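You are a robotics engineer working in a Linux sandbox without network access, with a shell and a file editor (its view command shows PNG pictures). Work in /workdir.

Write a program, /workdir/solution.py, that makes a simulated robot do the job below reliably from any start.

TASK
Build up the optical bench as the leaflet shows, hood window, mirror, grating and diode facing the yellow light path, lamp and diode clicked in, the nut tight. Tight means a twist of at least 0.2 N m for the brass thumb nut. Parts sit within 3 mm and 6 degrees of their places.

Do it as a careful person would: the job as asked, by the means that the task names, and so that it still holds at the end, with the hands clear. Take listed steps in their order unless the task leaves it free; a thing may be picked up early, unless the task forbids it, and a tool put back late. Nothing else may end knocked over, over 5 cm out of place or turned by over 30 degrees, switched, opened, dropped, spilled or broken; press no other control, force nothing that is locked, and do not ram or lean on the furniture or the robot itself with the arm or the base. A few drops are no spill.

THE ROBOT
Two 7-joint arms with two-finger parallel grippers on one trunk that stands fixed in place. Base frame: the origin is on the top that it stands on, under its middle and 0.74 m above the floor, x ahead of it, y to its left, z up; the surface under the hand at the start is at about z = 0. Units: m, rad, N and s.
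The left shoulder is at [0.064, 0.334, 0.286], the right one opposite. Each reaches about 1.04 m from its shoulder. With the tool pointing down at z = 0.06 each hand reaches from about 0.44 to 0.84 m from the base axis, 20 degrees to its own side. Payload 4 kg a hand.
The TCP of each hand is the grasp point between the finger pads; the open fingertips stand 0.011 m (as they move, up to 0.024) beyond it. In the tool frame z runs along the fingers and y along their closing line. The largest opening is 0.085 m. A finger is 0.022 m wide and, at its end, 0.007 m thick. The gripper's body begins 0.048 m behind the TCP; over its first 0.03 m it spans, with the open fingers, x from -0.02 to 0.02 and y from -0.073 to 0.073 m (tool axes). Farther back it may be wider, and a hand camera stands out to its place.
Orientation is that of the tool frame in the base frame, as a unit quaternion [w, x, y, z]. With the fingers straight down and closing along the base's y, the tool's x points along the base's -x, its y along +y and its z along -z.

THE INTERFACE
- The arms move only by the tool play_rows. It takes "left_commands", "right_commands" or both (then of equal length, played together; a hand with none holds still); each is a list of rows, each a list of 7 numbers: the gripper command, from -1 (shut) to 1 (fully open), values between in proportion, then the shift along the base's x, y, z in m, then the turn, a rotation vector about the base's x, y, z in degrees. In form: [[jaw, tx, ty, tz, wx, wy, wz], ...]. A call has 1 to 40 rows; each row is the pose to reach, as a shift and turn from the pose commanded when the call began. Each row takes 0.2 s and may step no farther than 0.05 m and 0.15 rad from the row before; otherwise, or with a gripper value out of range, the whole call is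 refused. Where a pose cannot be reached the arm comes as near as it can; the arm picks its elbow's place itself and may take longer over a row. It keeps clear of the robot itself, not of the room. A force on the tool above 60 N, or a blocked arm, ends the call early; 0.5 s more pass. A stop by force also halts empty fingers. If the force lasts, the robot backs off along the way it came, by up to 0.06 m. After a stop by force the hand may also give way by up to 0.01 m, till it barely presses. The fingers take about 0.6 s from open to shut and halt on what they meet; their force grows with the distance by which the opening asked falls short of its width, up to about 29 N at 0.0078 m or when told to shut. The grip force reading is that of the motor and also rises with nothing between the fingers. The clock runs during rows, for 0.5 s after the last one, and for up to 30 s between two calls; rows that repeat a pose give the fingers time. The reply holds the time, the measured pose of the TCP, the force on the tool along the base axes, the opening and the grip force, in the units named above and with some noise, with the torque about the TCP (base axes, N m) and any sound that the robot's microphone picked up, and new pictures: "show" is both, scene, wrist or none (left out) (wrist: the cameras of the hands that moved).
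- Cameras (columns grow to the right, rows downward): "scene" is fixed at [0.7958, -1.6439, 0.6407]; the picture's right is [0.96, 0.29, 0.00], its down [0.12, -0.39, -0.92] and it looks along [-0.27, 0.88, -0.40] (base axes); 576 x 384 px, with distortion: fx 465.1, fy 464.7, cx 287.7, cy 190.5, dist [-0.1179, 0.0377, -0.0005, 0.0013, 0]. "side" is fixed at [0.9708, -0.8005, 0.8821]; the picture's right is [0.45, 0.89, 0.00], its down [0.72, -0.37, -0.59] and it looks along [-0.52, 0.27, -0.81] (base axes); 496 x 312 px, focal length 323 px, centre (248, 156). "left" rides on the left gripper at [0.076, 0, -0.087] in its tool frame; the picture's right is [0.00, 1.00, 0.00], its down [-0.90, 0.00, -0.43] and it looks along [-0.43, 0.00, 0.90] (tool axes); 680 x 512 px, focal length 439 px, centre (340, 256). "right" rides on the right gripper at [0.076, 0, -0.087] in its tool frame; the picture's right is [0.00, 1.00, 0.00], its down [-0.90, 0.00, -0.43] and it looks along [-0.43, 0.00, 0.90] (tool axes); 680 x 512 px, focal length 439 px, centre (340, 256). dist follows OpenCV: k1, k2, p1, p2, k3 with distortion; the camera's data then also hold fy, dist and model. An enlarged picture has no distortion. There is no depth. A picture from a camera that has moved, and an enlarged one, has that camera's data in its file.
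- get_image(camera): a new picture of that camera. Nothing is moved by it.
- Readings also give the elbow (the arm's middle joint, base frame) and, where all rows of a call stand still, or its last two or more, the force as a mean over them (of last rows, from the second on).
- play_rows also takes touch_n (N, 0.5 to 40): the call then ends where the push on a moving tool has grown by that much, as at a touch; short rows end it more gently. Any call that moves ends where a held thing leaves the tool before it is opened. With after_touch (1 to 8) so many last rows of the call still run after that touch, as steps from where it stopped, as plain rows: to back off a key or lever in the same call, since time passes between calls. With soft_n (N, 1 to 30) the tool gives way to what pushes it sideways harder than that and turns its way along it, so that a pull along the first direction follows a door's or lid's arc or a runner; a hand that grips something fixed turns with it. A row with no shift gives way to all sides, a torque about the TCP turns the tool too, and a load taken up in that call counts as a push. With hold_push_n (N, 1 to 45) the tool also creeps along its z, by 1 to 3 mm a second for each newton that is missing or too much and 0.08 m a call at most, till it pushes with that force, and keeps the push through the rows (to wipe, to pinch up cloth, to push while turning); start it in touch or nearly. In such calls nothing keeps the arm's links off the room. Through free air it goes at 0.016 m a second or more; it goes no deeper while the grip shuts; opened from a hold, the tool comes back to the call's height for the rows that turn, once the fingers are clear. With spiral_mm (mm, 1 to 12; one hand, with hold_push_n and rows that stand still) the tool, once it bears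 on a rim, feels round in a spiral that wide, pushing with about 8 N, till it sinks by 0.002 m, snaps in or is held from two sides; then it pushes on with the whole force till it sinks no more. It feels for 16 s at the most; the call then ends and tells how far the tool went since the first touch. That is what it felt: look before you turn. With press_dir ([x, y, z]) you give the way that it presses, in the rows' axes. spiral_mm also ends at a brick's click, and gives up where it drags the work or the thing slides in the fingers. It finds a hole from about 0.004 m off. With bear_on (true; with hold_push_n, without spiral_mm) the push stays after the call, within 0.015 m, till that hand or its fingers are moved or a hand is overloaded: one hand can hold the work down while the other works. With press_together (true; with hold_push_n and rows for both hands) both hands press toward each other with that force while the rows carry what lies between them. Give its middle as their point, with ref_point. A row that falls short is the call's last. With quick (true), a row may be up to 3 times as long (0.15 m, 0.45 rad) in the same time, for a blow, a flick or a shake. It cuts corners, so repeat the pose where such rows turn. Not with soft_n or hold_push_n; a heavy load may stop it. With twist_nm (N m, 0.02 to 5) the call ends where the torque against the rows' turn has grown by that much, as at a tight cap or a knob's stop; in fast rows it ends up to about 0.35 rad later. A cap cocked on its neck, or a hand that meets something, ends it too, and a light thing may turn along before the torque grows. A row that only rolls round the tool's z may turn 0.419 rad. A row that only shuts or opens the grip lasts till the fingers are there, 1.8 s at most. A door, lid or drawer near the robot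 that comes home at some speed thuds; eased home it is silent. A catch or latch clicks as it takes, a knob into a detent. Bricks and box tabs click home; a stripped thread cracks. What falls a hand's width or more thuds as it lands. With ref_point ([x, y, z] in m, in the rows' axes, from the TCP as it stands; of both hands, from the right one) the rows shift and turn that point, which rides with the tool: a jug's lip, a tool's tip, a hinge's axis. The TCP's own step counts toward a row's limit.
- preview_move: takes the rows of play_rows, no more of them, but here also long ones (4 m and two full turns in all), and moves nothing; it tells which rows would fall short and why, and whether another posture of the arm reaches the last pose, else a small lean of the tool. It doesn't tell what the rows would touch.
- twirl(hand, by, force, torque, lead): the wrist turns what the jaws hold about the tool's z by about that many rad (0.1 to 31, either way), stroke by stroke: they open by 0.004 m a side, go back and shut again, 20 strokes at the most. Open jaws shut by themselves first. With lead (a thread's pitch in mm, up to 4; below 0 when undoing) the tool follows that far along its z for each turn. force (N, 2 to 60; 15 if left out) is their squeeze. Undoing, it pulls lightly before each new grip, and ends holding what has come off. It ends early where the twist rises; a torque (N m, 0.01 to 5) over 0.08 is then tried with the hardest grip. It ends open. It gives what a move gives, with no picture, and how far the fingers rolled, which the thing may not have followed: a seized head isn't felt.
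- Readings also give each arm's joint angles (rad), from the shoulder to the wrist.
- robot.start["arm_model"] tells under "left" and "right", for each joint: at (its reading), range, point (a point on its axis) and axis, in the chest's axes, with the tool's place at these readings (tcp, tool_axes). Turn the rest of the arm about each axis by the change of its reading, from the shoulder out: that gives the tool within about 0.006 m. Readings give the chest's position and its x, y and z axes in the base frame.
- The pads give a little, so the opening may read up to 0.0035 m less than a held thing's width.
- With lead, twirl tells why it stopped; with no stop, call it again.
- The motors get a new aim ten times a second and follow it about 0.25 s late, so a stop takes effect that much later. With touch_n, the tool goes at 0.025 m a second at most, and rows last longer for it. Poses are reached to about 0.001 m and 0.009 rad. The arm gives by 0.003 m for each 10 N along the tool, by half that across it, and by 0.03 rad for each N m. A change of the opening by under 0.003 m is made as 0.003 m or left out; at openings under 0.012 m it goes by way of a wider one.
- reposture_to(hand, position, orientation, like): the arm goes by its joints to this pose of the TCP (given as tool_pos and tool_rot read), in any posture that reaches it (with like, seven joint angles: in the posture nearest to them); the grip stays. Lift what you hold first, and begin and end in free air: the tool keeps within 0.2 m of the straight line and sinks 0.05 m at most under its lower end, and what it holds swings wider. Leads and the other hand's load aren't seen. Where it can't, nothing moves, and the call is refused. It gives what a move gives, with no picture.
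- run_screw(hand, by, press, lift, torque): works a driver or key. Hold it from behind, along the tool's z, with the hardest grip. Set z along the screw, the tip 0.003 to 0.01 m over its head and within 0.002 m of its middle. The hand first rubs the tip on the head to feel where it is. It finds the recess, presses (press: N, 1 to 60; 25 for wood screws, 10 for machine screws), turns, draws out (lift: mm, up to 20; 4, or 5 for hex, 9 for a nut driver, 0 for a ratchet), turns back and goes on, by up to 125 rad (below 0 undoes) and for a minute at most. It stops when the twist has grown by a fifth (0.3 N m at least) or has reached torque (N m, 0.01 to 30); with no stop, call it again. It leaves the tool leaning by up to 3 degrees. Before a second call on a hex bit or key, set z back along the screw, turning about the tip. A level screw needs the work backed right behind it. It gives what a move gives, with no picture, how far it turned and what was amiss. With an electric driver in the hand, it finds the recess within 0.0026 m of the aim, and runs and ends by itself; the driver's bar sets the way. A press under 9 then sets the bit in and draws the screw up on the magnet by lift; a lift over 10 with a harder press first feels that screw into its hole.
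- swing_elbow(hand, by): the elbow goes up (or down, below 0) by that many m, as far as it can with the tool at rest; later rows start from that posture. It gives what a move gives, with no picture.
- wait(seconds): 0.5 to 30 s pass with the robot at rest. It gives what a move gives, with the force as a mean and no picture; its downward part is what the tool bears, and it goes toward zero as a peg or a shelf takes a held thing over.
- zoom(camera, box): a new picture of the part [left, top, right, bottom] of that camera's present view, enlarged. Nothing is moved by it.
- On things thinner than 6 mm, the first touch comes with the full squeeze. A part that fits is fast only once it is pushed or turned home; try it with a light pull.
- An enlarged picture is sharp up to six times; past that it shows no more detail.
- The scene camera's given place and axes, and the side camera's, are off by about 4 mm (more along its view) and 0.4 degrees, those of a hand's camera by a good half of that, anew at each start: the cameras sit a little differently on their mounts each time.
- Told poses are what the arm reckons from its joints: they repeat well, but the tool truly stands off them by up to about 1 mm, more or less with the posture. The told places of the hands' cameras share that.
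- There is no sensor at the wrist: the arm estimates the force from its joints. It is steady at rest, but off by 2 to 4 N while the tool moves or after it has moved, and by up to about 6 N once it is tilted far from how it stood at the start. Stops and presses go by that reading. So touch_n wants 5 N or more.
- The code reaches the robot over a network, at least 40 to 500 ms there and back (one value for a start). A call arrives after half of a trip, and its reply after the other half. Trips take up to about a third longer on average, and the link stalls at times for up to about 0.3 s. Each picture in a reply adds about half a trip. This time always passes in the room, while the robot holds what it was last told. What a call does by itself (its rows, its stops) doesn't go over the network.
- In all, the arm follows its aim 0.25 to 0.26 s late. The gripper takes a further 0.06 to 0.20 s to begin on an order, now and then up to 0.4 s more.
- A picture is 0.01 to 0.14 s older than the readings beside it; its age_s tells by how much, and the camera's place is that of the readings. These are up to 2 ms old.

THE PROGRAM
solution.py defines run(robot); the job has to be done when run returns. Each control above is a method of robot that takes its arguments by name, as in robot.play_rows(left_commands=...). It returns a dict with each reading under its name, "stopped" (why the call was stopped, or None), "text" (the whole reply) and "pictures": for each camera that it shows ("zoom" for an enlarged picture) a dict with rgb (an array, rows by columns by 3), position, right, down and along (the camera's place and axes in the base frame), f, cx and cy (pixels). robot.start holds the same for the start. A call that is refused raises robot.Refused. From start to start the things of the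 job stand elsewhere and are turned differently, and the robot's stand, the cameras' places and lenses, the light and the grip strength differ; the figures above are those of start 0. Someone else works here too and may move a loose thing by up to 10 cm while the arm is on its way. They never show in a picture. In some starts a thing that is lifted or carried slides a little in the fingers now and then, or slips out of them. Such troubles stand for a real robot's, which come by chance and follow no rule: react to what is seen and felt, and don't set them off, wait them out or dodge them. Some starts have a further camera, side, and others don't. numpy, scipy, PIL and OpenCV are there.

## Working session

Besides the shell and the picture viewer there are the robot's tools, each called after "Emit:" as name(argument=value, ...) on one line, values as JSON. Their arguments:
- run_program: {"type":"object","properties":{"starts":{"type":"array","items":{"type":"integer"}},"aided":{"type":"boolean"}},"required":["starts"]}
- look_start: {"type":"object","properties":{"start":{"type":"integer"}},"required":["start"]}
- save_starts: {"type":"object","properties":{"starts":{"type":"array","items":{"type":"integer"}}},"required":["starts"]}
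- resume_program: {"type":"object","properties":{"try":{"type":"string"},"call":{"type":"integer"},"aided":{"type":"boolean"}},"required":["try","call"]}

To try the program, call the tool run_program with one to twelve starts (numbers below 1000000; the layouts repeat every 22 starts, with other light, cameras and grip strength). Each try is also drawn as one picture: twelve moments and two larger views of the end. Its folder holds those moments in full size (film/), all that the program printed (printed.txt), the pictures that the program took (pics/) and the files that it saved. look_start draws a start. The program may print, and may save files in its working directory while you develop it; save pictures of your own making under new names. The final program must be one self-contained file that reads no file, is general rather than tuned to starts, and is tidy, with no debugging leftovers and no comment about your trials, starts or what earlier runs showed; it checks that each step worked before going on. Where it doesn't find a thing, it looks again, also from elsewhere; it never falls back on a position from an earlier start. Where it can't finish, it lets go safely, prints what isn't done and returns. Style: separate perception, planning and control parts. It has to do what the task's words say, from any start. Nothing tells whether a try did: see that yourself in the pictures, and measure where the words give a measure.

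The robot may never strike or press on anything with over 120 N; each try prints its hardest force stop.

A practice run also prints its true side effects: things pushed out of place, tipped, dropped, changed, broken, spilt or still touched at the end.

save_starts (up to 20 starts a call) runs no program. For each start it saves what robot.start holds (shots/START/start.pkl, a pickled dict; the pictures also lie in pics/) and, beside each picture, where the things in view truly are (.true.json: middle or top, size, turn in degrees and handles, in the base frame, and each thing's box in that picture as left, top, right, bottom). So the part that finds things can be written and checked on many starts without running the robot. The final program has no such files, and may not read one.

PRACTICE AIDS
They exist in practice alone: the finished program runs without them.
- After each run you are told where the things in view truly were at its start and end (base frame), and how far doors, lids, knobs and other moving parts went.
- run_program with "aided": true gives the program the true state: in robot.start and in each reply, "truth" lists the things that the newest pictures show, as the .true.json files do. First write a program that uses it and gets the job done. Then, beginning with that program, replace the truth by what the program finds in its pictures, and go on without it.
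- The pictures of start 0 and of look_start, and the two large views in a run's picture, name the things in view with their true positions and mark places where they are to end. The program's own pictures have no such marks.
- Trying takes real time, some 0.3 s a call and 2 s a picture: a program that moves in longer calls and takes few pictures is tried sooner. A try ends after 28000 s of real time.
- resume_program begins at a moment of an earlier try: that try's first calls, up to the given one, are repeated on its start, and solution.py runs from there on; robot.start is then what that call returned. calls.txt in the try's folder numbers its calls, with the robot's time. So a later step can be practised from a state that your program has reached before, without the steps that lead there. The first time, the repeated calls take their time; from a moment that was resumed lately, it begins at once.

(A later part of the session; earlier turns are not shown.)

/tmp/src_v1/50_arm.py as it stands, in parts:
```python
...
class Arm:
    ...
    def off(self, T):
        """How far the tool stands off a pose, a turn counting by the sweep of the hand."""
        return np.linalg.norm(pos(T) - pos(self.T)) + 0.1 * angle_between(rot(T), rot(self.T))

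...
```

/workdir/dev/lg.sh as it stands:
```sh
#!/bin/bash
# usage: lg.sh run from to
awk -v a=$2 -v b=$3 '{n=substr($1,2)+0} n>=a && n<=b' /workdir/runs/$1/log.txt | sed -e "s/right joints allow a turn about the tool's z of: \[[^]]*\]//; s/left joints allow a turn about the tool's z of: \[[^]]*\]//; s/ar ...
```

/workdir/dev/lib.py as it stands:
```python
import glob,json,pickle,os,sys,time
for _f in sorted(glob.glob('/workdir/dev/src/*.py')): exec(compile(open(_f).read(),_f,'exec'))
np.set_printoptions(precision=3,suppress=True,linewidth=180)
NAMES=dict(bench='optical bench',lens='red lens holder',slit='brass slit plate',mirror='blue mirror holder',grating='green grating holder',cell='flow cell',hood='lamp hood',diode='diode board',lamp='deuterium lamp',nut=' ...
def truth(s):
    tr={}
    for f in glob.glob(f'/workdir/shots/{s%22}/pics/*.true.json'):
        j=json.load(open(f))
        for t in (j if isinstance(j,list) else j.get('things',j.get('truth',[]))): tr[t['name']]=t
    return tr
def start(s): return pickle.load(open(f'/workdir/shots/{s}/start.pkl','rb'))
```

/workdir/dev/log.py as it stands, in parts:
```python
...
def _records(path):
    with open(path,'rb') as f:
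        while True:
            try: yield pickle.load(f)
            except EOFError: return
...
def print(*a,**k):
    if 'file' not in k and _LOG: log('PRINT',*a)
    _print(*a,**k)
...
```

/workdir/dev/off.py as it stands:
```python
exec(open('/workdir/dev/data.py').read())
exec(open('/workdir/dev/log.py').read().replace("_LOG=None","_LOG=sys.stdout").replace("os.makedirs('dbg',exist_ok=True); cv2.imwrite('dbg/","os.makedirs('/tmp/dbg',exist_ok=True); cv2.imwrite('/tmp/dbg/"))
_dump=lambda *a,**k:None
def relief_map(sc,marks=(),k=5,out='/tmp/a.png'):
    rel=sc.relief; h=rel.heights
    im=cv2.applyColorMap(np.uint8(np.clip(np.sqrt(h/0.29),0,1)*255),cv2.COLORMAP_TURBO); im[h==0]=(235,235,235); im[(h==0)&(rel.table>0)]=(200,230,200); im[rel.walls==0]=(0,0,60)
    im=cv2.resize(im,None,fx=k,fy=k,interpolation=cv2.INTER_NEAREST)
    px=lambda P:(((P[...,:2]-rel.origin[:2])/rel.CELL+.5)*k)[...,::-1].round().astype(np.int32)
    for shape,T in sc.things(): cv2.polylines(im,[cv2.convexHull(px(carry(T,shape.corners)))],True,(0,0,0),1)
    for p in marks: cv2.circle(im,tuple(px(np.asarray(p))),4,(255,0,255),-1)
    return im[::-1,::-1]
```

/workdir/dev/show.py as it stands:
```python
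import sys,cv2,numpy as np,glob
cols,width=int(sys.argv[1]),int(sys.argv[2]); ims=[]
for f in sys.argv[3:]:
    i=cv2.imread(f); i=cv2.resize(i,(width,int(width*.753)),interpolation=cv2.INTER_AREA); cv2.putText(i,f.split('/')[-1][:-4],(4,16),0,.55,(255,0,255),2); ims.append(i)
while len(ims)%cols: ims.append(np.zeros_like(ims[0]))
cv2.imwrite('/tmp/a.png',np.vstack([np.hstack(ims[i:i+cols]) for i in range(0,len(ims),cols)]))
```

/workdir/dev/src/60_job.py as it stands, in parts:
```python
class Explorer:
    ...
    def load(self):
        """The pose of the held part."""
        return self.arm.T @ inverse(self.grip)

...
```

```bash
cd /workdir; cat dev/data.py; ls shots | head -50; python3 - <<'E'
import json,glob
for s in range(22):
    f=glob.glob(f'/workdir/shots/{s}/pics/*scene*.true.json')
    if not f: print(s,'none'); continue
    d=json.load(open(f[0]))
    if s==15: print(json.dumps(d)[:1500])
E
```

```text
exec(open('/workdir/dev/lib.py').read())
def survey(s):
    f=sorted(glob.glob(f'/workdir/runs/0[01]?_start{s}/survey.pkl'))[-1]
    d=pickle.load(open(f,'rb'))
    cam=Camera(d['views'][0]); cam.shift,cam.turn=d['shift'],d['turn']
    return d['side'],cam,[View(cam,v,v['told'],[(hand_for(v['opening']).shape,pose(cam.turn@rot(v['told']),pos(v['told'])+cam.shift)@inverse(Camera.MOUNT))]) for v in d['views']]
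def tile(imgs,cols,width,out):
    h=int(width*imgs[0].shape[0]/imgs[0].shape[1])
    ims=[cv2.resize(np.ascontiguousarray(i if i.ndim==3 else np.dstack([i]*3)).astype(np.uint8),(width,h),interpolation=cv2.INTER_AREA if i.shape[1]>width else cv2.INTER_NEAREST) for i in imgs]
    while len(ims)%cols: ims.append(np.zeros_like(ims[0]))
    cv2.imwrite(out,np.vstack([np.hstack(ims[i:i+cols]) for i in range(0,len(ims),cols)])[...,::-1])
def calibrated(s):
    side,cam,vs=survey(s)
    f=f'/workdir/dev/cal/{s}.pkl'
    if not os.path.exists(f):
        os.makedirs('/workdir/dev/cal',exist_ok=True)
        B=max((find_bench(v) for v in vs[:2]),key=lambda r:r[0])[1]
        B=calibrate(cam,vs,B,np.array([4,4,3,3,2,2,1,1,.7,.5,.5,.4])*MM)
        pickle.dump((cam.error,B),open(f,'wb'))
    cam.error,B=pickle.load(open(f,'rb'))
    return side,cam,vs,B
PAL=np.array([(150,220,170),(90,60,40),(220,190,130),(0,0,0),(255,255,255),(255,0,0),(0,0,255),(0,140,0),(255,200,0),(255,120,200),(128,128,128)],np.uint8)
def ready(s):
    side,cam,vs,B=calibrated(s); cam.balance(vs[1 if s==15 else 0],B); return side,cam,vs,B
def draw(shape,T,v,others=(),slack=.8*MM,size=320,reach=None,marks=True):
    c=carry(T,shape.middle[None]); uv,d=v.project(c); r=(reach or shape.reach*1.3)*v.f/d[0]; k=size/(2*r)
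    A=np.array([[k,0,size/2-k*uv[0,0]],[0,k,size/2-k*uv[0,1]]])
    im=cv2.warpAffine(v.rgb,A,(size,size),flags=cv2.INTER_CUBIC)
    if marks:
        t=Trace(shape,T[None],v,slack,others)
        for p,s in zip(t.uv*k+A[:,2],t.support): cv2.circle(im,(int(p[0]*4),int(p[1]*4)),4,(0,255,0) if s>.3 else (255,160,0) if s>.12 else (255,0,0),-1,cv2.LINE_AA,2)
    return im

def scene_of(s,again=False):
    side,cam,vs,B=ready(s); f=f'/workdir/dev/cal/scene{s}.pkl'
    sc=Scene(pos(B)); sc.bench=B
    if again or not os.path.exists(f):
        sc.caddies=find_caddies(vs,pos(B))
        for v in vs: sc.relief.carve(v,sc.things())
        for part in (LENS,MIRROR,GRATING,DIODE,SLIT,NUT,HOOD,CELL,LAMP): sc.find(part,vs,pos(B),.52)
        pickle.dump(([(CADDIES.index(a),T) for a,T in sc.caddies],{p.name:T for p,T in sc.poses.items()}),open(f,'wb'))
    cad,ps=pickle.load(open(f,'rb')); sc.caddies=[(CADDIES[a],T) for a,T in cad]; sc.poses={p:ps[p.name] for p in PARTS if p.name in ps}
    for v in vs: sc.relief.carve(v,sc.things())
    return side,cam,vs,sc
0
1
10
11
12
13
14
15
16
17
18
19
2
20
21
3
4
5
6
7
8
9
{"time_s": 0.0, "things": [{"name": "optical bench", "centre": [0.2, -0.391, 0.031], "size": [0.23, 0.136, 0.062], "yaw": -83.0, "tilt": 0, "foot_top_z": [0.0, 0.062], "box": [298, 173, 356, 238]}, {"name": "red lens holder", "centre": [0.229, -0.237, 0.028], "size": [0.014, 0.03, 0.04], "yaw": 63.0, "tilt": 0, "foot_top_z": [0.008, 0.048], "box": [346, 161, 357, 176]}, {"name": "brass slit plate", "centre": [0.204, -0.207, 0.028], "size": [0.006, 0.032, 0.04], "yaw": -1.0, "tilt": 0, "foot_top_z": [0.008, 0.048], "box": [344, 153, 349, 168]}, {"name": "blue mirror holder", "centre": [0.214, -0.591, 0.028], "size": [0.015, 0.034, 0.04], "yaw": 174.0, "tilt": 0, "foot_top_z":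 [0.008, 0.048], "box": [309, 242, 320, 262]}, {"name": "green grating holder", "centre": [0.185, -0.776, 0.01], "size": [0.019, 0.034, 0.04], "yaw": -113.0, "tilt": 90, "foot_top_z": [0.0, 0.019], "box": [264, 304, 288, 329]}, {"name": "flow cell", "centre": [0.212, -0.651, 0.025], "size": [0.03, 0.053, 0.034], "yaw": -96.0, "tilt": 0, "foot_top_z": [0.008, 0.042], "box": [293, 260, 318, 283]}, {"name": "lamp hood", "centre": [0.162, 0.012, 0.025], "size": [0.052, 0.046, 0.066], "yaw": -77.0, "tilt": 100, "foot_top_z": [-0.007, 0.058], "box": [342, 115, 356, 133]}, {"name": "diode board", "centre": [0.081, -0.717, 0.006], "size": [0.014, 0.03, 0.044], "yaw": 77.0, "tilt": 96, "foot_top_z": [-0.004, 0.015], "box": [235, 274, 256, 293]}, {"name": "deuterium lamp", "centre": [0.299, -0.212, 0.013], "size": [
```

```bash
cd /workdir; cat dev/lib.py; python3 - <<'E'
import json,glob
for s in range(22):
    f=glob.glob(f'/workdir/shots/{s}/pics/*.true.json')
    th={}
    for g in f:
        for t in json.load(open(g))['things']: th[t['name']]=t
    b=th.get('optical bench'); 
    import math
    sh=(0.06,0.33 if b['centre'][1]>0 else -0.33)
    def r(n): 
        t=th.get(n); return '%.2f'%math.hypot(t['centre'][0]-sh[0],t['centre'][1]-sh[1]) if t else ' -- '
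    y=math.radians(b['yaw']); st=(b['centre'][0]+6e-3*math.cos(y)+.05*math.sin(y), b['centre'][1]+6e-3*math.sin(y)-.05*math.cos(y))
    print(s,b['centre'][:2],b['yaw'],'stud r %.2f'%math.hypot(st[0]-sh[0],st[1]-sh[1]),[r(n) for n in ('deuterium lamp','lamp hood','red lens holder','brass slit plate','blue mirror holder','green grating holder','diode board','flow cell','brass thumb nut')])
print(th.keys())
E
```

```text
import glob,json,pickle,os,sys,time
for _f in sorted(glob.glob('/workdir/dev/src/*.py')): exec(compile(open(_f).read(),_f,'exec'))
np.set_printoptions(precision=3,suppress=True,linewidth=180)
NAMES=dict(bench='optical bench',lens='red lens holder',slit='brass slit plate',mirror='blue mirror holder',grating='green grating holder',cell='flow cell',hood='lamp hood',diode='diode board',lamp='deuterium lamp',nut='brass thumb nut')
def truth(s):
    tr={}
    for f in glob.glob(f'/workdir/shots/{s%22}/pics/*.true.json'):
        j=json.load(open(f))
        for t in (j if isinstance(j,list) else j.get('things',j.get('truth',[]))): tr[t['name']]=t
    return tr
def start(s): return pickle.load(open(f'/workdir/shots/{s}/start.pkl','rb'))
0 [0.436, -0.565] -131.0 stud r 0.39 ['0.32', '0.24', '0.15', '0.30', '0.65', '0.70', '0.60', '0.77', '0.67']
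1 [0.454, -0.655] -49.0 stud r 0.51 ['0.37', '0.27', '0.22', '0.37', '0.66', '0.71', '0.73', '0.88', '0.78']
2 [0.492, -0.586] 62.0 stud r 0.55 ['0.36', '0.14', '0.30', '0.36', '0.76', '0.69', '0.71', '0.89', '0.87']
3 [0.455, -0.546] -40.0 stud r 0.45 ['0.28', '0.24', '0.33', '0.26', '0.62', '0.69', '0.62', '0.72', '0.81']
4 [0.437, -0.55] 43.0 stud r 0.49 ['0.15', '0.30', '0.28', '0.28', '0.79', '0.58', '0.73', '0.68', '0.62']
5 [0.42, -0.566] -35.0 stud r 0.44 ['0.13', '0.19', '0.32', '0.27', '0.60', '0.66', '0.68', '0.78', '0.76']
6 [0.476, -0.534] 29.0 stud r 0.51 ['0.29', '0.37', '0.22', '0.29', '0.67', '0.60', '0.75', '0.70', '0.60']
7 [0.477, -0.624] -49.0 stud r 0.51 ['0.36', '0.31', '0.19', '0.36', '0.67', '0.70', '0.81', '0.89', '0.80']
8 [0.484, -0.515] -51.0 stud r 0.45 ['0.23', '0.26', '0.12', '0.31', '0.78', '0.62', '0.63', '0.70', '0.78']
9 [0.495, -0.647] -122.0 stud r 0.49 ['0.38', '0.28', '0.39', '0.37', '0.71', '0.69', '0.87', '0.79', '0.80']
10 [0.537, -0.601] -152.0 stud r 0.50 ['0.22', '0.26', '0.41', '0.37', '0.72', '0.73', '0.87', '0.89', '0.71']
11 [0.485, -0.549] -125.0 stud r 0.43 ['0.20', '0.25', '0.31', '0.27', '0.80', '0.58', '0.67', '0.70', '0.76']
12 [0.46, -0.555] -125.0 stud r 0.41 ['0.30', '0.30', '0.26', '0.29', '0.57', '0.68', '0.63', '0.71', '0.80']
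13 [0.464, 0.534] 53.0 stud r 0.48 ['0.69', '0.85', '0.67', '0.68', '0.34', '0.25', '0.11', '0.29', '0.20']
14 [0.404, -0.554] -120.0 stud r 0.36 ['0.21', '0.25', '0.31', '0.31', '0.78', '0.62', '0.70', '0.77', '0.60']
15 [0.2, -0.391] -83.0 stud r 0.12 ['0.27', '0.36', '0.19', '0.19', '0.30', '0.46', '0.39', '0.36', '0.24']
16 [0.431, 0.571] 147.0 stud r 0.49 ['0.69', '0.63', '0.58', '0.71', '0.26', '0.16', '0.22', '0.35', '0.30']
17 [0.448, -0.593] -124.0 stud r 0.42 ['0.28', '0.18', '0.30', '0.30', '0.60', '0.63', '0.72', '0.79', '0.67']
18 [0.551, -0.609] -144.0 stud r 0.52 ['0.26', '0.28', '0.31', '0.38', '0.69', '0.71', '0.88', '0.84', '0.77']
19 [0.465, -0.545] -110.0 stud r 0.41 ['0.36', '0.30', '0.20', '0.29', '0.69', '0.63', '0.69', '0.80', '0.78']
20 [0.447, -0.623] 135.0 stud r 0.49 ['0.23', '0.28', '0.15', '0.33', '0.74', '0.63', '0.68', '0.85', '0.69']
21 [0.458, -0.562] -161.0 stud r 0.42 ['0.32', '0.25', '0.26', '0.31', '0.78', '0.61', '0.76', '0.72', '0.71']
dict_keys(['optical bench', 'red lens holder', 'brass slit plate', 'blue mirror holder', 'green grating holder', 'flow cell', 'lamp hood', 'diode board', 'deuterium lamp', 'brass thumb nut', 'pump leaflet', 'scrap tray', 'optics leaflet', 'lamp caddy'])
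```

```bash
cd /workdir; dev/lg.sh 016_start24 285 475 150 | grep -v "  go q" | head -120
```

```text
[285]  bench True s0.81 [-0.5 -0.4  0.3] 0.09deg z-0.1
[285] == complete cell t718
[285] grasp cell None 4.8s
[285] == inspect cell t718
[286]   grip 85.2 -> 85.3 F [1.  0.9 0.5]
[293]  review cell m0.92 [-0.3  0.2 -0. ] 0.2deg 
[293] grasp cell None 4.5s
[293] == make_room cell t743
[293] grasp nut w25 sp9 cost 8.0 tilt 37/90 0.7s
[294]   grip 34.1 -> 34.9 F [0.3 0.9 2.4]
[297]  follow nut True m1.31 [-0.2 -0.3  0. ] 1.0deg low 1.2 
[297] grasp nut w25 sp9 cost 7.3 tilt 30/82 0.5s
[300]   move touch=8 off [-0.3  0.1 -0.2] F [0.6 0.2 2.7] w34.9 
[301]   grip 0.0 -> 25.6 F [ 0.8 -0.1  2.8]
[303]  held nut m1.29 [-0.3  0.3  1.8] rot [ 0.  0. -0.]
[303] place nut ('rest [-1.  0.  0.] at [ 578.5 -703.    12.6]', 'tilt 8') 0.6s
[306]  held nut m1.41 [0.  0.2 0.1] rot [-0.  0. -0.]
[308]   move touch=6 off [ 0.3 -0.2  0.9] F [ 1.1 -0.5  0.7] w25.6 
[309]   grip 34.1 -> 34.4 F [ 1.2 -0.8  1. ]
[310] grasp cell None 4.8s
[310] == inspect cell t790
[311]   grip 85.2 -> 84.8 F [3.4 1.4 0.4]
[317]  review cell m1.10 [-0.1  0.  -0.3] 0.5deg 
[317] grasp cell None 5.3s
[317] == make_room cell t809
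[317] PRINT Trying again: the cell can't be gripped.
[317] grasp cell None 4.7s
[317] == inspect cell t809
[323]  review cell m0.93 [ 0.5 -0.2  0.1] 1.0deg 
[323] grasp cell w30 sp18 cost 13.1 tilt 33/45 4.1s
[324]   grip 48.0 -> 48.0 F [3.5 1.6 1.1]
[327]  follow cell True m1.11 [-0.4 -0.1 -0. ] 0.5deg low -0.5 
[327] grasp cell w30 sp18 cost 13.4 tilt 48/60 4.1s
[329]  follow cell True m0.95 [ 0. -0.  0.] 0.5deg low -0.6 
[329] grasp cell w30 sp18 cost 13.1 tilt 48/60 4.2s
[332]   move touch=8 off [0.6 0.5 0.2] F [-1.5  2.4  2.5] w48.0 
[333]   grip 0.0 -> 0.0 F [-1.3  1.3  2.8]
[334]   grip 48.0 -> 47.6 F [0.3 1.7 0.8]
[335] == inspect cell t878
[336]   grip 85.2 -> 85.3 F [1.3 2.  1.7]
[342]  review cell m1.18 [  5.1 -11.2  -1.3] 18.2deg 
[342] PRINT Trying again: the fingers did not get hold of the cell.
[342] grasp cell w53 sp14 cost 12.2 tilt 47/52 4.1s
[342] == inspect cell t891
[348]  review cell m1.15 [-0.3  0.1  0.3] 0.4deg 
[348] grasp cell w53 sp14 cost 12.1 tilt 47/52 4.1s
[349]   grip 67.0 -> 67.2 F [0.2 1.  3.4]
[352]  follow cell True m1.29 [ 0.3 -0.4  0. ] 0.6deg low -0.4 
[352] grasp cell w53 sp14 cost 11.5 tilt 46/52 4.0s
[355]   move touch=8 off [-0.  -0.2  0.3] F [1.3 2.8 0.5] w67.2 
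[356]   grip 0.0 -> 56.0 F [0.5 2.3 1.1]
[357]   grip 67.0 -> 67.2 F [0.6 2.3 1. ]
[358] == inspect cell t949
[359]   grip 85.2 -> 85.3 F [3.1 2.5 0.5]
[365]  review cell m1.11 [ 0.2 -0.5 -0.6] 1.1deg 
[365] PRINT Trying again: the fingers did not get hold of the cell.
[365] grasp cell w53 sp18 cost 13.8 tilt 39/45 3.4s
[365] == inspect cell t967
[371]  review cell m1.14 [-0.3  0.   0.4] 0.3deg 
[371] grasp cell w53 sp18 cost 13.9 tilt 39/45 4.2s
[372]   grip 71.0 -> 71.3 F [1.9 2.8 0.8]
[375]  follow cell True m1.14 [0.2 0.4 0. ] 0.4deg low -0.4 
[375] grasp cell w53 sp18 cost 13.2 tilt 39/45 4.0s
[378]   move touch=8 off [-0.4  0.2 -0. ] F [0.3 2.8 0.5] w71.3 
[379]   grip 0.0 -> 58.0 F [0.5 2.8 0.8]
[380]   grip 71.0 -> 71.3 F [0.3 2.9 0.5]
[381] == inspect cell t1026
[382]   grip 85.2 -> 85.3 F [ 0.9 -0.4  2.2]
[388]  review cell m1.11 [-0.4 -0.6 -0.5] 0.6deg 
[388] PRINT Trying again: the fingers did not get hold of the cell.
[388] grasp cell w53 sp14 cost 13.9 tilt 46/52 4.0s
[388] == inspect cell t1040
[394]  review cell m1.07 [0.5 0.2 0.5] 0.5deg 
[394] grasp cell w53 sp14 cost 14.0 tilt 46/52 4.2s
[395]   grip 67.0 -> 67.2 F [1.2 2.1 0. ]
[398]  follow cell True m1.30 [-0.1 -0.5  0. ] 0.3deg low -0.5 
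[398] grasp cell w53 sp14 cost 13.3 tilt 46/52 3.7s
[401]   move touch=8 off [-0.4  0.1 -0.4] F [0.9 3.4 1.9] w67.2 
[402]   grip 0.0 -> 56.0 F [1.1 3.8 2.3]
[403]   grip 67.0 -> 67.2 F [0.7 3.5 2.2]
[404] == inspect cell t1089
[405]   grip 85.2 -> 85.3 F [2.2 1.4 1.9]
[411]  review cell m1.11 [-0.1 -0.5 -0.2] 1.2deg 
[411] PRINT Trying again: the fingers did not get hold of the cell.
[411] grasp cell w53 sp18 cost 14.9 tilt 39/45 4.1s
[411] == inspect cell t1102
[417]  review cell m1.05 [-0.4 -0.3  0. ] 0.3deg 
[417] grasp cell w53 sp18 cost 14.7 tilt 39/45 4.4s
[418]   grip 71.0 -> 71.3 F [1.9 3.7 1. ]
[420]  follow cell True m1.30 [ 0.4 -0.2  0. ] 0.1deg low -0.7 
[420] grasp cell w53 sp18 cost 14.1 tilt 39/45 4.4s
[423]   move touch=8 off [0.2 0.  0.7] F [0.1 3.2 2.6] w71.3 
[424]   grip 0.0 -> 45.6 F [1.2 4.5 1.2]
[425]   grip 71.0 -> 70.8 F [ 0.8  3.3 -0.1]
[426] == inspect cell t1147
[427]   grip 85.2 -> 85.3 F [-0.5  1.4  1.2]
[433]  review cell m1.15 [ 2.1 -4.5 -3.5] 15.0deg 
[433] PRINT Trying again: the fingers did not get hold of the cell.
[433] grasp cell w53 sp9 cost 10.8 tilt 39/38 3.2s
[433] == inspect cell t1161
[439]  review cell m1.15 [-0.4  0.4  0.6] 1.7deg 
[439] grasp cell w53 sp9 cost 11.2 tilt 37/38 3.2s
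[440]   grip 62.0 -> 62.4 F [-1.5  1.1  1.6]
[443]  follow cell True m1.13 [-0.8  0.2 -0.2] 0.6deg low -0.4 
[443] grasp cell w53 sp9 cost 10.5 tilt 38/38 2.7s
[446]   move touch=8 off [-0.1  0.2 -0.2] F [1.  1.5 1. ] w62.4 
[447]   grip 0.0 -> 52.8 F [0.5 2.2 1.4]
[449]  held cell m1.07 [0.3 0.7 0.4] rot [ 0. -0.  0.]
[449] place cell ('rest [0. 0. 1.] at [ 669.9 -621.8    0. ]', 'tilt 38') 0.1s
[452]  held cell m1.20 [-0.2 -0.1 -0.2] rot [-0.  0. -0.]
[454]   move touch=6 off [0.3 0.2 0.2] F [ 2.5  1.7 -0.8] w52.8 
[455]   grip 62.0 -> 62.9 F [0.9 1.4 1.8]
[456] grasp cell w30 sp9 cost 1.3 tilt 0/0 0.1s
[457]   grip 39.0 -> 38.8 F [2.1 2.3 0.7]
[460]  follow cell True m1.06 [ 1.1 -0.1 -0. ] 0.5deg low -0.4 
[460] grasp cell w30 sp9 cost 0.6 tilt 0/0 0.2s
[463]   move touch=8 off [ 0.1 -0.3  0.5] F [ 2.5 -0.5  0.3] w38.8 
[464]   grip 0.0 -> 29.5 F [ 2.3 -0.9  1.2]
[466]  held cell m0.89 [0.1 0.4 1.4] rot [ 0.  0. -0.]
[466] place cell ('seat', 'tilt 0') 0.0s
```

```bash
cd /workdir; grep -n "PRINT\|blocked" runs/016_start2[2356789]/log.txt | cut -c1-210
```

```text
runs/016_start22/log.txt:270:[293] PRINT The bench is built up.
runs/016_start23/log.txt:234:[277] PRINT Trying again: the diode is not where it should be.
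runs/016_start23/log.txt:357:[410] PRINT The bench is built up.
runs/016_start25/log.txt:260:[291] PRINT Trying again: the nut is not where it should be.
runs/016_start25/log.txt:268:[305] PRINT Trying again: the nut can't be gripped.
runs/016_start25/log.txt:274:[312] PRINT Trying again: the nut can't be gripped.
runs/016_start25/log.txt:280:[319] PRINT Trying again: the nut can't be gripped.
runs/016_start25/log.txt:286:[325] PRINT Trying again: the nut can't be gripped.
runs/016_start25/log.txt:292:[333] PRINT Trying again: the nut can't be gripped.
runs/016_start25/log.txt:298:[339] PRINT Trying again: the nut can't be gripped.
runs/016_start25/log.txt:304:[345] PRINT Trying again: the nut can't be gripped.
runs/016_start25/log.txt:310:[351] PRINT Trying again: the nut can't be gripped.
runs/016_start25/log.txt:316:[359] PRINT Trying again: the nut can't be gripped.
runs/016_start25/log.txt:322:[365] PRINT Trying again: the nut can't be gripped.
runs/016_start25/log.txt:328:[371] PRINT Trying again: the nut can't be gripped.
runs/016_start25/log.txt:334:[377] PRINT Trying again: the nut can't be gripped.
runs/016_start25/log.txt:336:[378] PRINT Not done: nut
runs/016_start26/log.txt:263:[283] PRINT Trying again: a move fell short: stopped (right hand): the held thing left the tool; the commanded pose is now the measured one.
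runs/016_start26/log.txt:320:[349] PRINT The bench is built up.
runs/016_start27/log.txt:317:[368] PRINT The bench is built up.
runs/016_start28/log.txt:351:[403] PRINT The bench is built up.
runs/016_start29/log.txt:102:[139] PRINT Trying again: a move fell short: stopped (right hand): the held thing left the tool; the commanded pose is now the measured one.
runs/016_start29/log.txt:130:[175] PRINT Trying again: a move fell short: stopped (right hand): the held thing left the tool; the commanded pose is now the measured one.
runs/016_start29/log.txt:168:[219] PRINT Trying again: the slit is not where it should be.
runs/016_start29/log.txt:211:[274] PRINT Trying again: the slit does not sit right.
runs/016_start29/log.txt:326:[390] PRINT Trying again: the cell is not where it was.
runs/016_start29/log.txt:341:[413]   move  off [ -7.8   7.1 -41.1] F [-0.1 -2.3 -1.9] w52.8 the arm was blocked; the comma
runs/016_start29/log.txt:344:[415] PRINT Trying again: a move fell short: None.
runs/016_start29/log.txt:360:[435] PRINT Trying again: the cell has left the hand.
runs/016_start29/log.txt:372:[451]   move  off [ -5.1   4.9 -27. ] F [ 0.5 -1.4 -1.5] w53.2 the arm was blocked; the comma
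runs/016_start29/log.txt:375:[453] PRINT Trying again: a move fell short: None.
runs/016_start29/log.txt:392:[473] PRINT Trying again: the cell has left the hand.
runs/016_start29/log.txt:454:[541] PRINT Trying again: the nut is not tight yet.
runs/016_start29/log.txt:470:[557] PRINT Trying again: a move fell short: stopped (right hand): the held thing left the tool; the commanded pose is now the measured one.
runs/016_start29/log.txt:477:[585] PRINT Trying again: the nut is nowhere to be seen.
runs/016_start29/log.txt:482:[606] PRINT Trying again: the nut is nowhere to be seen.
runs/016_start29/log.txt:487:[629] PRINT Trying again: the nut is nowhere to be seen.
runs/016_start29/log.txt:492:[649] PRINT Trying again: the nut is nowhere to be seen.
runs/016_start29/log.txt:497:[669] PRINT Trying again: the nut is nowhere to be seen.
runs/016_start29/log.txt:502:[689] PRINT Trying again: the nut is nowhere to be seen.
runs/016_start29/log.txt:507:[709] PRINT Trying again: the nut is nowhere to be seen.
runs/016_start29/log.txt:512:[729] PRINT Trying again: the nut is nowhere to be seen.
runs/016_start29/log.txt:517:[749] PRINT Trying again: the nut is nowhere to be seen.
runs/016_start29/log.txt:522:[770] PRINT Trying again: the nut is nowhere to be seen.
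runs/016_start29/log.txt:527:[791] PRINT Trying again: the nut is nowhere to be seen.
runs/016_start29/log.txt:528:[792] PRINT Not done: nut
```

```bash
cd /workdir; dev/lg.sh 016_start29 396 500 170 | head -90; cat > /tmp/t1.py <<'E'
exec(open('/workdir/dev/off.py').read())
for i,(name,kw,r) in enumerate(_records('/workdir/runs/016_start29/record.pkl')):
    if i in (411,412,413,414,415,416,417,450,451,452,453,454) and not isinstance(r,str):
        print(i,name,{k:(np.round(v,2) if k in('position','like') else '') for k,v in kw.items()},r.get('right_tool_pos'),r.get('right_joint angles'),r.get('clock'),r.get('stopped'))
        if i in(413,415): print(r['text'][:900])
E
OMP_NUM_THREADS=1 python3 /tmp/t1.py
```

```text
[397] find cell ([ 846.6, -839.4,   15.1]), [-0.01, -0.01,  1.  ])) 0.9s
[397] grasp cell w53 sp14 cost 12.5 tilt 52/52 3.5s
[397] == inspect cell t890
[404]  review cell m0.96 [-0.2  0.9  1.9] 0.8deg 
[404] grasp cell w53 sp14 cost 12.4 tilt 53/52 3.7s
[405]   grip 67.0 -> 67.2 F [ 1.  -0.3  0.7]
[407]   go q [-0.82  1.27 -0.05  0.81 -1.09  0.59  1.54] room 0.44 off 0.7 t921
[408]  follow cell True m1.29 [ 0.9 -0.3 -0. ] 0.5deg low -0.0 
[408] grasp cell w53 sp14 cost 11.9 tilt 53/52 3.5s
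[411]   move touch=8 off [-0.7 -0.1  0.4] F [-0.4 -1.   1.5] w67.2 
[412]   grip 0.0 -> 52.8 F [ 0.2 -0.8  0.8]
[413]   move  off [ -7.8   7.1 -41.1] F [-0.1 -2.3 -1.9] w52.8 the arm was blocked; the comma
[414]  held cell m1.18 [ 6.9  0.8 -4.3] rot [-0. -0.  0.]
[414] place cell ('rest [-1.  0.  0.] at [ 685.7 -669.8   15. ]', 'tilt 38') 0.2s
[415] PRINT Trying again: a move fell short: None.
[417]   move touch=6 off [ 4.2 -3.8 31.3] F [-0.4 -0.4 -1.4] w52.8 
[418]   grip 62.0 -> 62.4 F [-0.3 -0.9  1.5]
[419] == search cell t950
[420]   grip 85.2 -> 85.2 F [ 0.5 -2.2  0.8]
[426] find cell ([ 826. , -822. ,   16.1]), [0.01, 0.  , 1.  ])) 0.8s
[426] grasp cell w53 sp9 cost 5.8 tilt 38/38 0.5s
[427]   grip 62.0 -> 62.4 F [-1.  -1.3  1.5]
[429]   go q [-0.63  1.15  0.05  0.84 -0.4   0.54 -2.59] room 0.36 off 1.4 t982
[430]  follow cell True m1.23 [-0.3  1.7 -0. ] 0.9deg low -1.2 
[430] grasp cell w53 sp9 cost 5.1 tilt 38/38 0.4s
[433]   move touch=8 off [-0.4 -0.1  0. ] F [ 0.  -1.   1.8] w62.4 
[434]   grip 0.0 -> 53.2 F [-0.2 -0.4  2.8]
[435]   TEXT  | stops so far: 1 | stopped in row 6 (right hand): the held thing left the tool; the commanded pose is now the measured one
[435]   move  off [ -0.1   0.1 -10.7] F [ 0.4 -1.8  1. ] w0.0 the held thing left the tool; 
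[435] PRINT Trying again: the cell has left the hand.
[435] == search cell t993
[436]   grip 85.2 -> 85.2 F [ 0.3 -1.1  0.5]
[442] find cell ([ 823.6, -819.9,   15.9]), [-0.03,  0.01,  1.  ])) 1.5s
[442] grasp cell w53 sp9 cost 6.2 tilt 36/38 0.5s
[443]   grip 62.0 -> 62.4 F [-0.9 -1.   1.2]
[445]   go q [-0.65  1.14  0.    0.81 -0.31  0.61  0.47] room 0.46 off 1.0 t1020
[446]  follow cell True m1.29 [ 0.3 -0.1  0. ] 2.0deg low -2.1 
[446] grasp cell w53 sp9 cost 5.5 tilt 37/38 0.4s
[449]   move touch=8 off [-0.2  0.5  0.3] F [ 0.1 -0.2  1.6] w62.4 
[450]   grip 0.0 -> 53.2 F [-0.2  0.2  1.2]
[451]   move  off [ -5.1   4.9 -27. ] F [ 0.5 -1.4 -1.5] w53.2 the arm was blocked; the comma
[452]  held cell m1.07 [-2.   0.8  1.8] rot [ 0. -0. -0.]
[452] place cell ('seat', 'tilt 38') 0.0s
[453] PRINT Trying again: a move fell short: None.
[455]   go q [-0.7   0.94 -0.01  1.32 -0.76  0.59  1.29] room 0.44 off 1.0 t1042
[456]   move touch=6 off [-0.2  0.7 -0.4] F [ 0.1 -0.6 -3. ] w53.2 
[457]   grip 62.0 -> 62.8 F [ 0.4 -1.2  0.8]
[458] == search cell t1049
[459]   grip 85.2 -> 85.2 F [-1.  -1.2 -0.4]
[465] find cell ([ 677.8, -684. ,   15.7]), [-0.01, -0.  ,  1.  ])) 0.8s
[465] grasp cell w30 sp9 cost 1.6 tilt 8/8 0.1s
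[466]   grip 39.0 -> 38.8 F [ 0.3 -0.2  0.8]
[467]   go q [-0.46  1.14  0.04  0.54  0.09  1.4  -1.08] room 0.24 off 1.2 t1074
[468]  follow cell True m1.08 [-1.1 -0.7  1.3] 0.8deg low -0.0 
[468] grasp cell w30 sp9 cost 0.9 tilt 7/8 0.2s
[471]   move touch=8 off [ 0.4 -0.2  0.5] F [ 0.  -0.5  0.6] w38.8 
[472]   grip 0.0 -> 30.0 F [ 0.4 -1.1  3.4]
[473]   TEXT  | stops so far: 2 | stopped in row 6 (right hand): the held thing left the tool; the commanded pose is now the measured one
[473]   move  off [ 0.7 -0.2 -4.7] F [-0.9 -0.4  0.2] w0.0 the held thing left the tool; 
[473] PRINT Trying again: the cell has left the hand.
[473] == search cell t1084
[474]   grip 85.2 -> 85.2 F [-0.8 -1.1 -0.2]
[480] find cell ([ 674.7, -689.3,   16.2]), [-0.04,  0.01,  1.  ])) 0.9s
[480] grasp cell w30 sp9 cost 1.9 tilt 15/15 0.1s
[481]   grip 39.0 -> 38.4 F [ 0.1 -0.1  0. ]
[482]   go q [-0.41  1.08 -0.01  0.71  0.26  1.27  2.02] room 0.41 off 0.6 t1107
[483]  follow cell True m1.27 [ 1.5  0.7 -0. ] 2.9deg low -1.1 
[483] grasp cell w30 sp9 cost 1.0 tilt 8/8 0.2s
[486]   move touch=8 off [0.2 0.  0.4] F [-0.9 -0.8  2.3] w38.4 
[487]   grip 0.0 -> 30.0 F [-0.8 -0.2  2. ]
[489]  held cell m1.16 [0.3 0.8 1.9] rot [0. 0. 0.]
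[489] place cell ('seat', 'tilt 8') 0.0s
[491]   go q [-0.62  0.65  0.01  1.52  0.14  1.    1.26] room 0.85 off 0.8 t1123
[492]  held cell m1.12 [0.1 0.1 0.1] rot [-0. -0. -0.]
[492]  bench True s0.76 [ 0.2  0.1 -0.1] -0.04deg z-0.6
[494]  held cell m1.11 [-0.1 -0.1 -0.7] rot [-0. -0. -0.]
[494]  bench True s0.76 [-0.2 -0.1  0.2] 0.02deg z-0.4
[496]   move touch=8 off [-0.3 -0.1  0.7] F [ 0.4 -2.7  0.1] w30.0 
[497]   grip 39.0 -> 39.6 F [-0.5 -0.6  1.9]
[499]  bench True s0.72 [ 0.2 -0.1 -0.2] -0.06deg z-0.6
[499]  follow cell True m1.16 [ 0.1  0.5 -0. ] 1.4deg low 13.6 misfit [-0.4  0.1 -0.3] 1.3
[499] == complete nut t1139
[499] grasp nut w25 sp9 cost 5.5 tilt 29/60 0.1s
[500]   grip 34.1 -> 34.8 F [-0.4 -1.4  1. ]
[0] PRINT 411 play_rows {'right_commands': '', 'touch_n': ''} [0.8327, -0.8379, 0.0285] [-0.737, 1.513, 0.087, 0.356, -0.993, 0.709, 1.239] 931.7 None
411 play_rows {'right_commands': '', 'touch_n': ''} [0.8327, -0.8379, 0.0285] [-0.737, 1.513, 0.087, 0.356, -0.993, 0.709, 1.239] 931.7 None
[0] PRINT 412 play_rows {'right_commands': ''} [0.8329, -0.8381, 0.0287] [-0.735, 1.513, 0.091, 0.356, -0.99, 0.707, 1.234] 933.2 None
412 play_rows {'right_commands': ''} [0.8329, -0.8381, 0.0287] [-0.735, 1.513, 0.091, 0.356, -0.99, 0.707, 1.234] 933.2 None
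[0] PRINT 413 play_rows {'right_commands': ''} [0.8251, -0.831, 0.0326] [-0.733, 1.478, 0.096, 0.396, -0.956, 0.735, 1.187] 935.8 stopped in row 7 (right hand): the arm was blocked; the commanded pose is now the measured one
413 play_rows {'right_commands': ''} [0.8251, -0.831, 0.0326] [-0.733, 1.478, 0.096, 0.396, -0.956, 0.735, 1.187] 935.8 stopped in row 7 (right hand): the arm was blocked; the commanded pose is now the measured one
[0] PRINT clock: 935.8
left_tool_pos: [0.3418, 0.1291, 0.6071]
left_tool_rot: [0.177, -0.013, 0.976, -0.129]
left_contact_force: [-0.2, 0.9, -0.3]
left_ft_torque: [-0.08, 0.0, 0.14]
left_grip_width: 0.0852
left_finger_force: 0.1
left_joint angles: [0.614, -0.099, -0.002, 1.051, 0.0, 1.749, 2.499]
left_elbow: [0.029, 0.359, 0.704]
right_tool_pos: [0.8251, -0.831, 0.0326]
right_tool_rot: [0.004, 0.905, -0.038, 0.424]
right_contact_force: [-0.1, -2.3, -1.9]
right_ft_torque: [0.08, 0.04, 0.24]
right_grip_width: 0.0528
right_finger_force: 29.5
right_joint angles: [-0.733, 1.478, 0.096, 0.396, -0.956, 0.735, 1.187]
right_elbow: [0.3679, -0.6139, 0.324]
right joints allow a turn about the tool's z of: [4.189, -1.92]
chest position: [-0.0002, 0.0001, 0.2859]
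chest axes: [[1.0, 0.0, -0.0001], [0.0, 1.0, 0.0], [0.0001, 0.0, 1.0]]
stops so far: 1
stopped in row 7 (right hand): the arm was blocked; the comman
clock: 935.8
left_tool_pos: [0.3418, 0.1291, 0.6071]
left_tool_rot: [0.177, -0.013, 0.976, -0.129]
left_contact_force: [-0.2, 0.9, -0.3]
left_ft_torque: [-0.08, 0.0, 0.14]
left_grip_width: 0.0852
left_finger_force: 0.1
left_joint angles: [0.614, -0.099, -0.002, 1.051, 0.0, 1.749, 2.499]
left_elbow: [0.029, 0.359, 0.704]
right_tool_pos: [0.8251, -0.831, 0.0326]
right_tool_rot: [0.004, 0.905, -0.038, 0.424]
right_contact_force: [-0.1, -2.3, -1.9]
right_ft_torque: [0.08, 0.04, 0.24]
right_grip_width: 0.0528
right_finger_force: 29.5
right_joint angles: [-0.733, 1.478, 0.096, 0.396, -0.956, 0.735, 1.187]
right_elbow: [0.3679, -0.6139, 0.324]
right joints allow a turn about the tool's z of: [4.189, -1.92]
chest position: [-0.0002, 0.0001, 0.2859]
chest axes: [[1.0, 0.0, -0.0001], [0.0, 1.0, 0.0], [0.0001, 0.0, 1.0]]
stops so far: 1
stopped in row 7 (right hand): the arm was blocked; the comman
[0] PRINT 414 zoom {'camera': '', 'box': ''} None None None None
414 zoom {'camera': '', 'box': ''} None None None None
[0] PRINT 415 reposture_to {'hand': '', 'position': array([ 0.82, -0.83,  0.1 ]), 'orientation': '', 'like': array([-0.73,  1.37,  0.13,  0.42, -0.93,  0.8 ,  1.11])} [0.8148, -0.8226, 0.0468] [-0.728, 1.433, 0.122, 0.419, -0.915, 0.801, 1.101] 939.0 None
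415 reposture_to {'hand': '', 'position': array([ 0.82, -0.83,  0.1 ]), 'orientation': '', 'like': array([-0.73,  1.37,  0.13,  0.42, -0.93,  0.8 ,  1.11])} [0.8148, -0.8226, 0.0468] [-0.728, 1.433, 0.122, 0.419, -0.915, 0.801, 1.101] 939.0 None
[0] PRINT clock: 939.0
left_tool_pos: [0.3418, 0.1291, 0.607]
left_tool_rot: [0.177, -0.013, 0.976, -0.129]
left_contact_force: [-0.3, 0.7, -0.6]
left_ft_torque: [-0.08, -0.03, 0.15]
left_grip_width: 0.0852
left_finger_force: 0.2
left_joint angles: [0.614, -0.099, -0.002, 1.051, 0.0, 1.749, 2.499]
left_elbow: [0.029, 0.359, 0.704]
right_tool_pos: [0.8148, -0.8226, 0.0468]
right_tool_rot: [-0.015, 0.914, -0.047, 0.402]
right_contact_force: [-0.3, -2.0, -3.8]
right_ft_torque: [0.16, -0.14, 0.29]
right_grip_width: 0.0528
right_finger_force: 29.8
right_joint angles: [-0.728, 1.433, 0.122, 0.419, -0.915, 0.801, 1.101]
right_elbow: [0.3681, -0.6108, 0.3429]
chest position: [-0.0002, 0.0001, 0.2859]
chest axes: [[1.0, 0.0, -0.0001], [0.0, 1.0, 0.0001], [0.0001, -0.0001, 1.0]]
stops so far: 1
clock: 939.0
left_tool_pos: [0.3418, 0.1291, 0.607]
left_tool_rot: [0.177, -0.013, 0.976, -0.129]
left_contact_force: [-0.3, 0.7, -0.6]
left_ft_torque: [-0.08, -0.03, 0.15]
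left_grip_width: 0.0852
left_finger_force: 0.2
left_joint angles: [0.614, -0.099, -0.002, 1.051, 0.0, 1.749, 2.499]
left_elbow: [0.029, 0.359, 0.704]
right_tool_pos: [0.8148, -0.8226, 0.0468]
right_tool_rot: [-0.015, 0.914, -0.047, 0.402]
right_contact_force: [-0.3, -2.0, -3.8]
right_ft_torque: [0.16, -0.14, 0.29]
right_grip_width: 0.0528
right_finger_force: 29.8
right_joint angles: [-0.728, 1.433, 0.122, 0.419, -0.915, 0.801, 1.101]
right_elbow: [0.3681, -0.6108, 0.3429]
chest position: [-0.0002, 0.0001, 0.2859]
chest axes: [[1.0, 0.0, -0.0001], [0.0, 1.0, 0.0001], [0.0001, -0.0001, 1.0]]
stops so far: 1
[0] PRINT 416 reposture_to {'hand': '', 'position': array([ 0.81, -0.82,  0.12]), 'orientation': '', 'like': array([-0.72,  1.34,  0.16,  0.41, -0.88,  0.88,  1.01])} [0.8102, -0.818, 0.085] [-0.721, 1.374, 0.159, 0.41, -0.88, 0.88, 1.005] 941.1 None
416 reposture_to {'hand': '', 'position': array([ 0.81, -0.82,  0.12]), 'orientation': '', 'like': array([-0.72,  1.34,  0.16,  0.41, -0.88,  0.88,  1.01])} [0.8102, -0.818, 0.085] [-0.721, 1.374, 0.159, 0.41, -0.88, 0.88, 1.005] 941.1 None
[0] PRINT 417 play_rows {'right_commands': '', 'touch_n': ''} [0.8144, -0.8218, 0.0571] [-0.728, 1.412, 0.117, 0.429, -0.897, 0.806, 1.086] 946.0 None
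417 play_rows {'right_commands': '', 'touch_n': ''} [0.8144, -0.8218, 0.0571] [-0.728, 1.412, 0.117, 0.429, -0.897, 0.806, 1.086] 946.0 None
[0] PRINT 450 play_rows {'right_commands': ''} [0.8191, -0.8182, 0.0319] [-0.634, 1.419, 0.021, 0.379, -0.307, 0.738, 0.417] 1029.5 None
450 play_rows {'right_commands': ''} [0.8191, -0.8182, 0.0319] [-0.634, 1.419, 0.021, 0.379, -0.307, 0.738, 0.417] 1029.5 None
[0] PRINT 451 play_rows {'right_commands': ''} [0.814, -0.8133, 0.0499] [-0.63, 1.393, 0.03, 0.367, -0.295, 0.806, 0.389] 1032.1 stopped in row 7 (right hand): the arm was blocked; the commanded pose is now the measured one
451 play_rows {'right_commands': ''} [0.814, -0.8133, 0.0499] [-0.63, 1.393, 0.03, 0.367, -0.295, 0.806, 0.389] 1032.1 stopped in row 7 (right hand): the arm was blocked; the commanded pose is now the measured one
[0] PRINT 452 zoom {'camera': '', 'box': ''} None None None None
452 zoom {'camera': '', 'box': ''} None None None None
[0] PRINT 453 reposture_to {'hand': '', 'position': array([ 0.81, -0.81,  0.12]), 'orientation': '', 'like': array([-0.63,  1.33,  0.05,  0.29, -0.28,  0.95,  0.34])} [0.8068, -0.807, 0.0766] [-0.628, 1.374, 0.045, 0.3, -0.281, 0.934, 0.346] 1036.5 None
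453 reposture_to {'hand': '', 'position': array([ 0.81, -0.81,  0.12]), 'orientation': '', 'like': array([-0.63,  1.33,  0.05,  0.29, -0.28,  0.95,  0.34])} [0.8068, -0.807, 0.0766] [-0.628, 1.374, 0.045, 0.3, -0.281, 0.934, 0.346] 1036.5 None
[0] PRINT 454 reposture_to {'hand': '', 'position': array([ 0.76, -0.75,  0.14]), 'orientation': '', 'like': array([-0.65,  1.08,  0.06,  0.75, -0.5 ,  0.89,  0.75])} [0.7581, -0.752, 0.1418] [-0.663, 1.084, 0.028, 0.749, -0.473, 0.89, 0.742] 1039.3 None
454 reposture_to {'hand': '', 'position': array([ 0.76, -0.75,  0.14]), 'orientation': '', 'like': array([-0.65,  1.08,  0.06,  0.75, -0.5 ,  0.89,  0.75])} [0.7581, -0.752, 0.1418] [-0.663, 1.084, 0.028, 0.749, -0.473, 0.89, 0.742] 1039.3 None
```

```bash
cd /workdir; dev/lg.sh 016_start25 255 312 150 | grep -v "  go q" | head -50; ls runs/016_start25/dbg | tail -60 | head -24 | tr '\n' ' '
```

```text
[256]  held cell m1.07 [0.1 0.  0.7] rot [-0. -0.  0.]
[256] place cell ('seat', 'tilt 8') 0.0s
[258]  held cell m1.07 [ 0.  -0.6 -0.4] rot [ 0.  0. -0.]
[258]  bench True s0.79 [-0.3 -0.3  0.2] 0.03deg z-0.0
[260]  held cell m1.04 [-0.   0.3 -0.1] rot [ 0. -0. -0.]
[260]  bench True s0.79 [-0.  0.  0.] -0.00deg z-0.0
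[262]   move touch=8 off [-0.1  0.1  1.5] F [ 1.2  1.4 -0.5] w29.7 
[263]   grip 39.0 -> 39.7 F [1.2 1.2 0.4]
[265]  bench True s0.73 [-0.2  0.3 -0.1] 0.01deg z-0.1
[265]  follow cell True m1.23 [ 0.6  0.3 -0. ] 2.3deg low 14.3 misfit [0.2 0.5 0.4] 2.0
[265] == complete nut t631
[265] grasp nut w25 sp6 cost 13.5 tilt 53/128 3.7s
[265] == inspect nut t631
[266]   grip 85.2 -> 84.8 F [ 1.9  0.3 -0.6]
[272]  review nut m1.38 [ 0.3 -0.6  0. ] 0.0deg 
[272] grasp nut w25 sp5 cost 19.5 tilt 38/142 3.8s
[273]   grip 30.1 -> 30.5 F [1.3 2.1 0.8]
[275]  follow nut True m1.36 [-1.1 -0.7 -0. ] 0.0deg low 0.0 
[275] grasp nut w25 sp5 cost 18.7 tilt 53/128 4.1s
[278]  follow nut True m1.43 [ 1.   0.9 -0. ] 0.0deg low 0.0 
[278] grasp nut w25 sp5 cost 19.2 tilt 52/128 4.0s
[281]   move touch=8 off [-0.2  0.2  0.5] F [1.6 2.9 0.7] w30.5 
[282]   grip 0.0 -> 0.0 F [1.2 2.2 0.9]
[283]   grip 30.1 -> 30.0 F [1.2 2.2 0.9]
[284] == inspect nut t698
[285]   grip 85.2 -> 85.3 F [1.9 2.6 1.5]
[291]  review nut m-0.39 LOST
[291] PRINT Trying again: the nut is not where it should be.
[291] == search nut t711
[298] find nut ([ 805.5, -684. ,    7.5]), [-0.,  0., -1.])) 0.5s
[298] grasp nut None 3.4s
[298] == inspect nut t728
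[305]  review nut m1.03 [-0.2  0.1 -0. ] 0.0deg 
[305] grasp nut None 3.9s
[305] == make_room nut t750
[305] PRINT Trying again: the nut can't be gripped.
[305] grasp nut None 4.0s
[305] == inspect nut t750
[312]  review nut m1.00 [ 0.  -0.1  0. ] 0.0deg 
[312] grasp nut None 4.0s
[312] == make_room nut t772
[312] PRINT Trying again: the nut can't be gripped.
[312] grasp nut None 4.1s
[312] == inspect nut t772
204_held.jpg 207_held.jpg 209_held.jpg 211_held.jpg 216_follow_grating.jpg 220_follow_diode.jpg 226_held.jpg 229_held.jpg 231_held.jpg 236_follow_diode.jpg 239_follow_diode.jpg 250_follow_cell.jpg 256_held.jpg 258_held.jpg 260_held.jpg 265_follow_cell.jpg 272_review0.jpg 272_review1.jpg 272_review2.jpg 275_follow_nut.jpg 278_follow_nut.jpg 291_review0.jpg 291_review1.jpg 291_review2.jpg 
```

```bash
cd /workdir/runs/016_start25/dbg; python3 ../../../dev/show.py 3 520 272_review0.jpg 272_review1.jpg 272_review2.jpg 275_follow_nut.jpg 305_review0.jpg 305_review1.jpg
```

```text
(no output)
```

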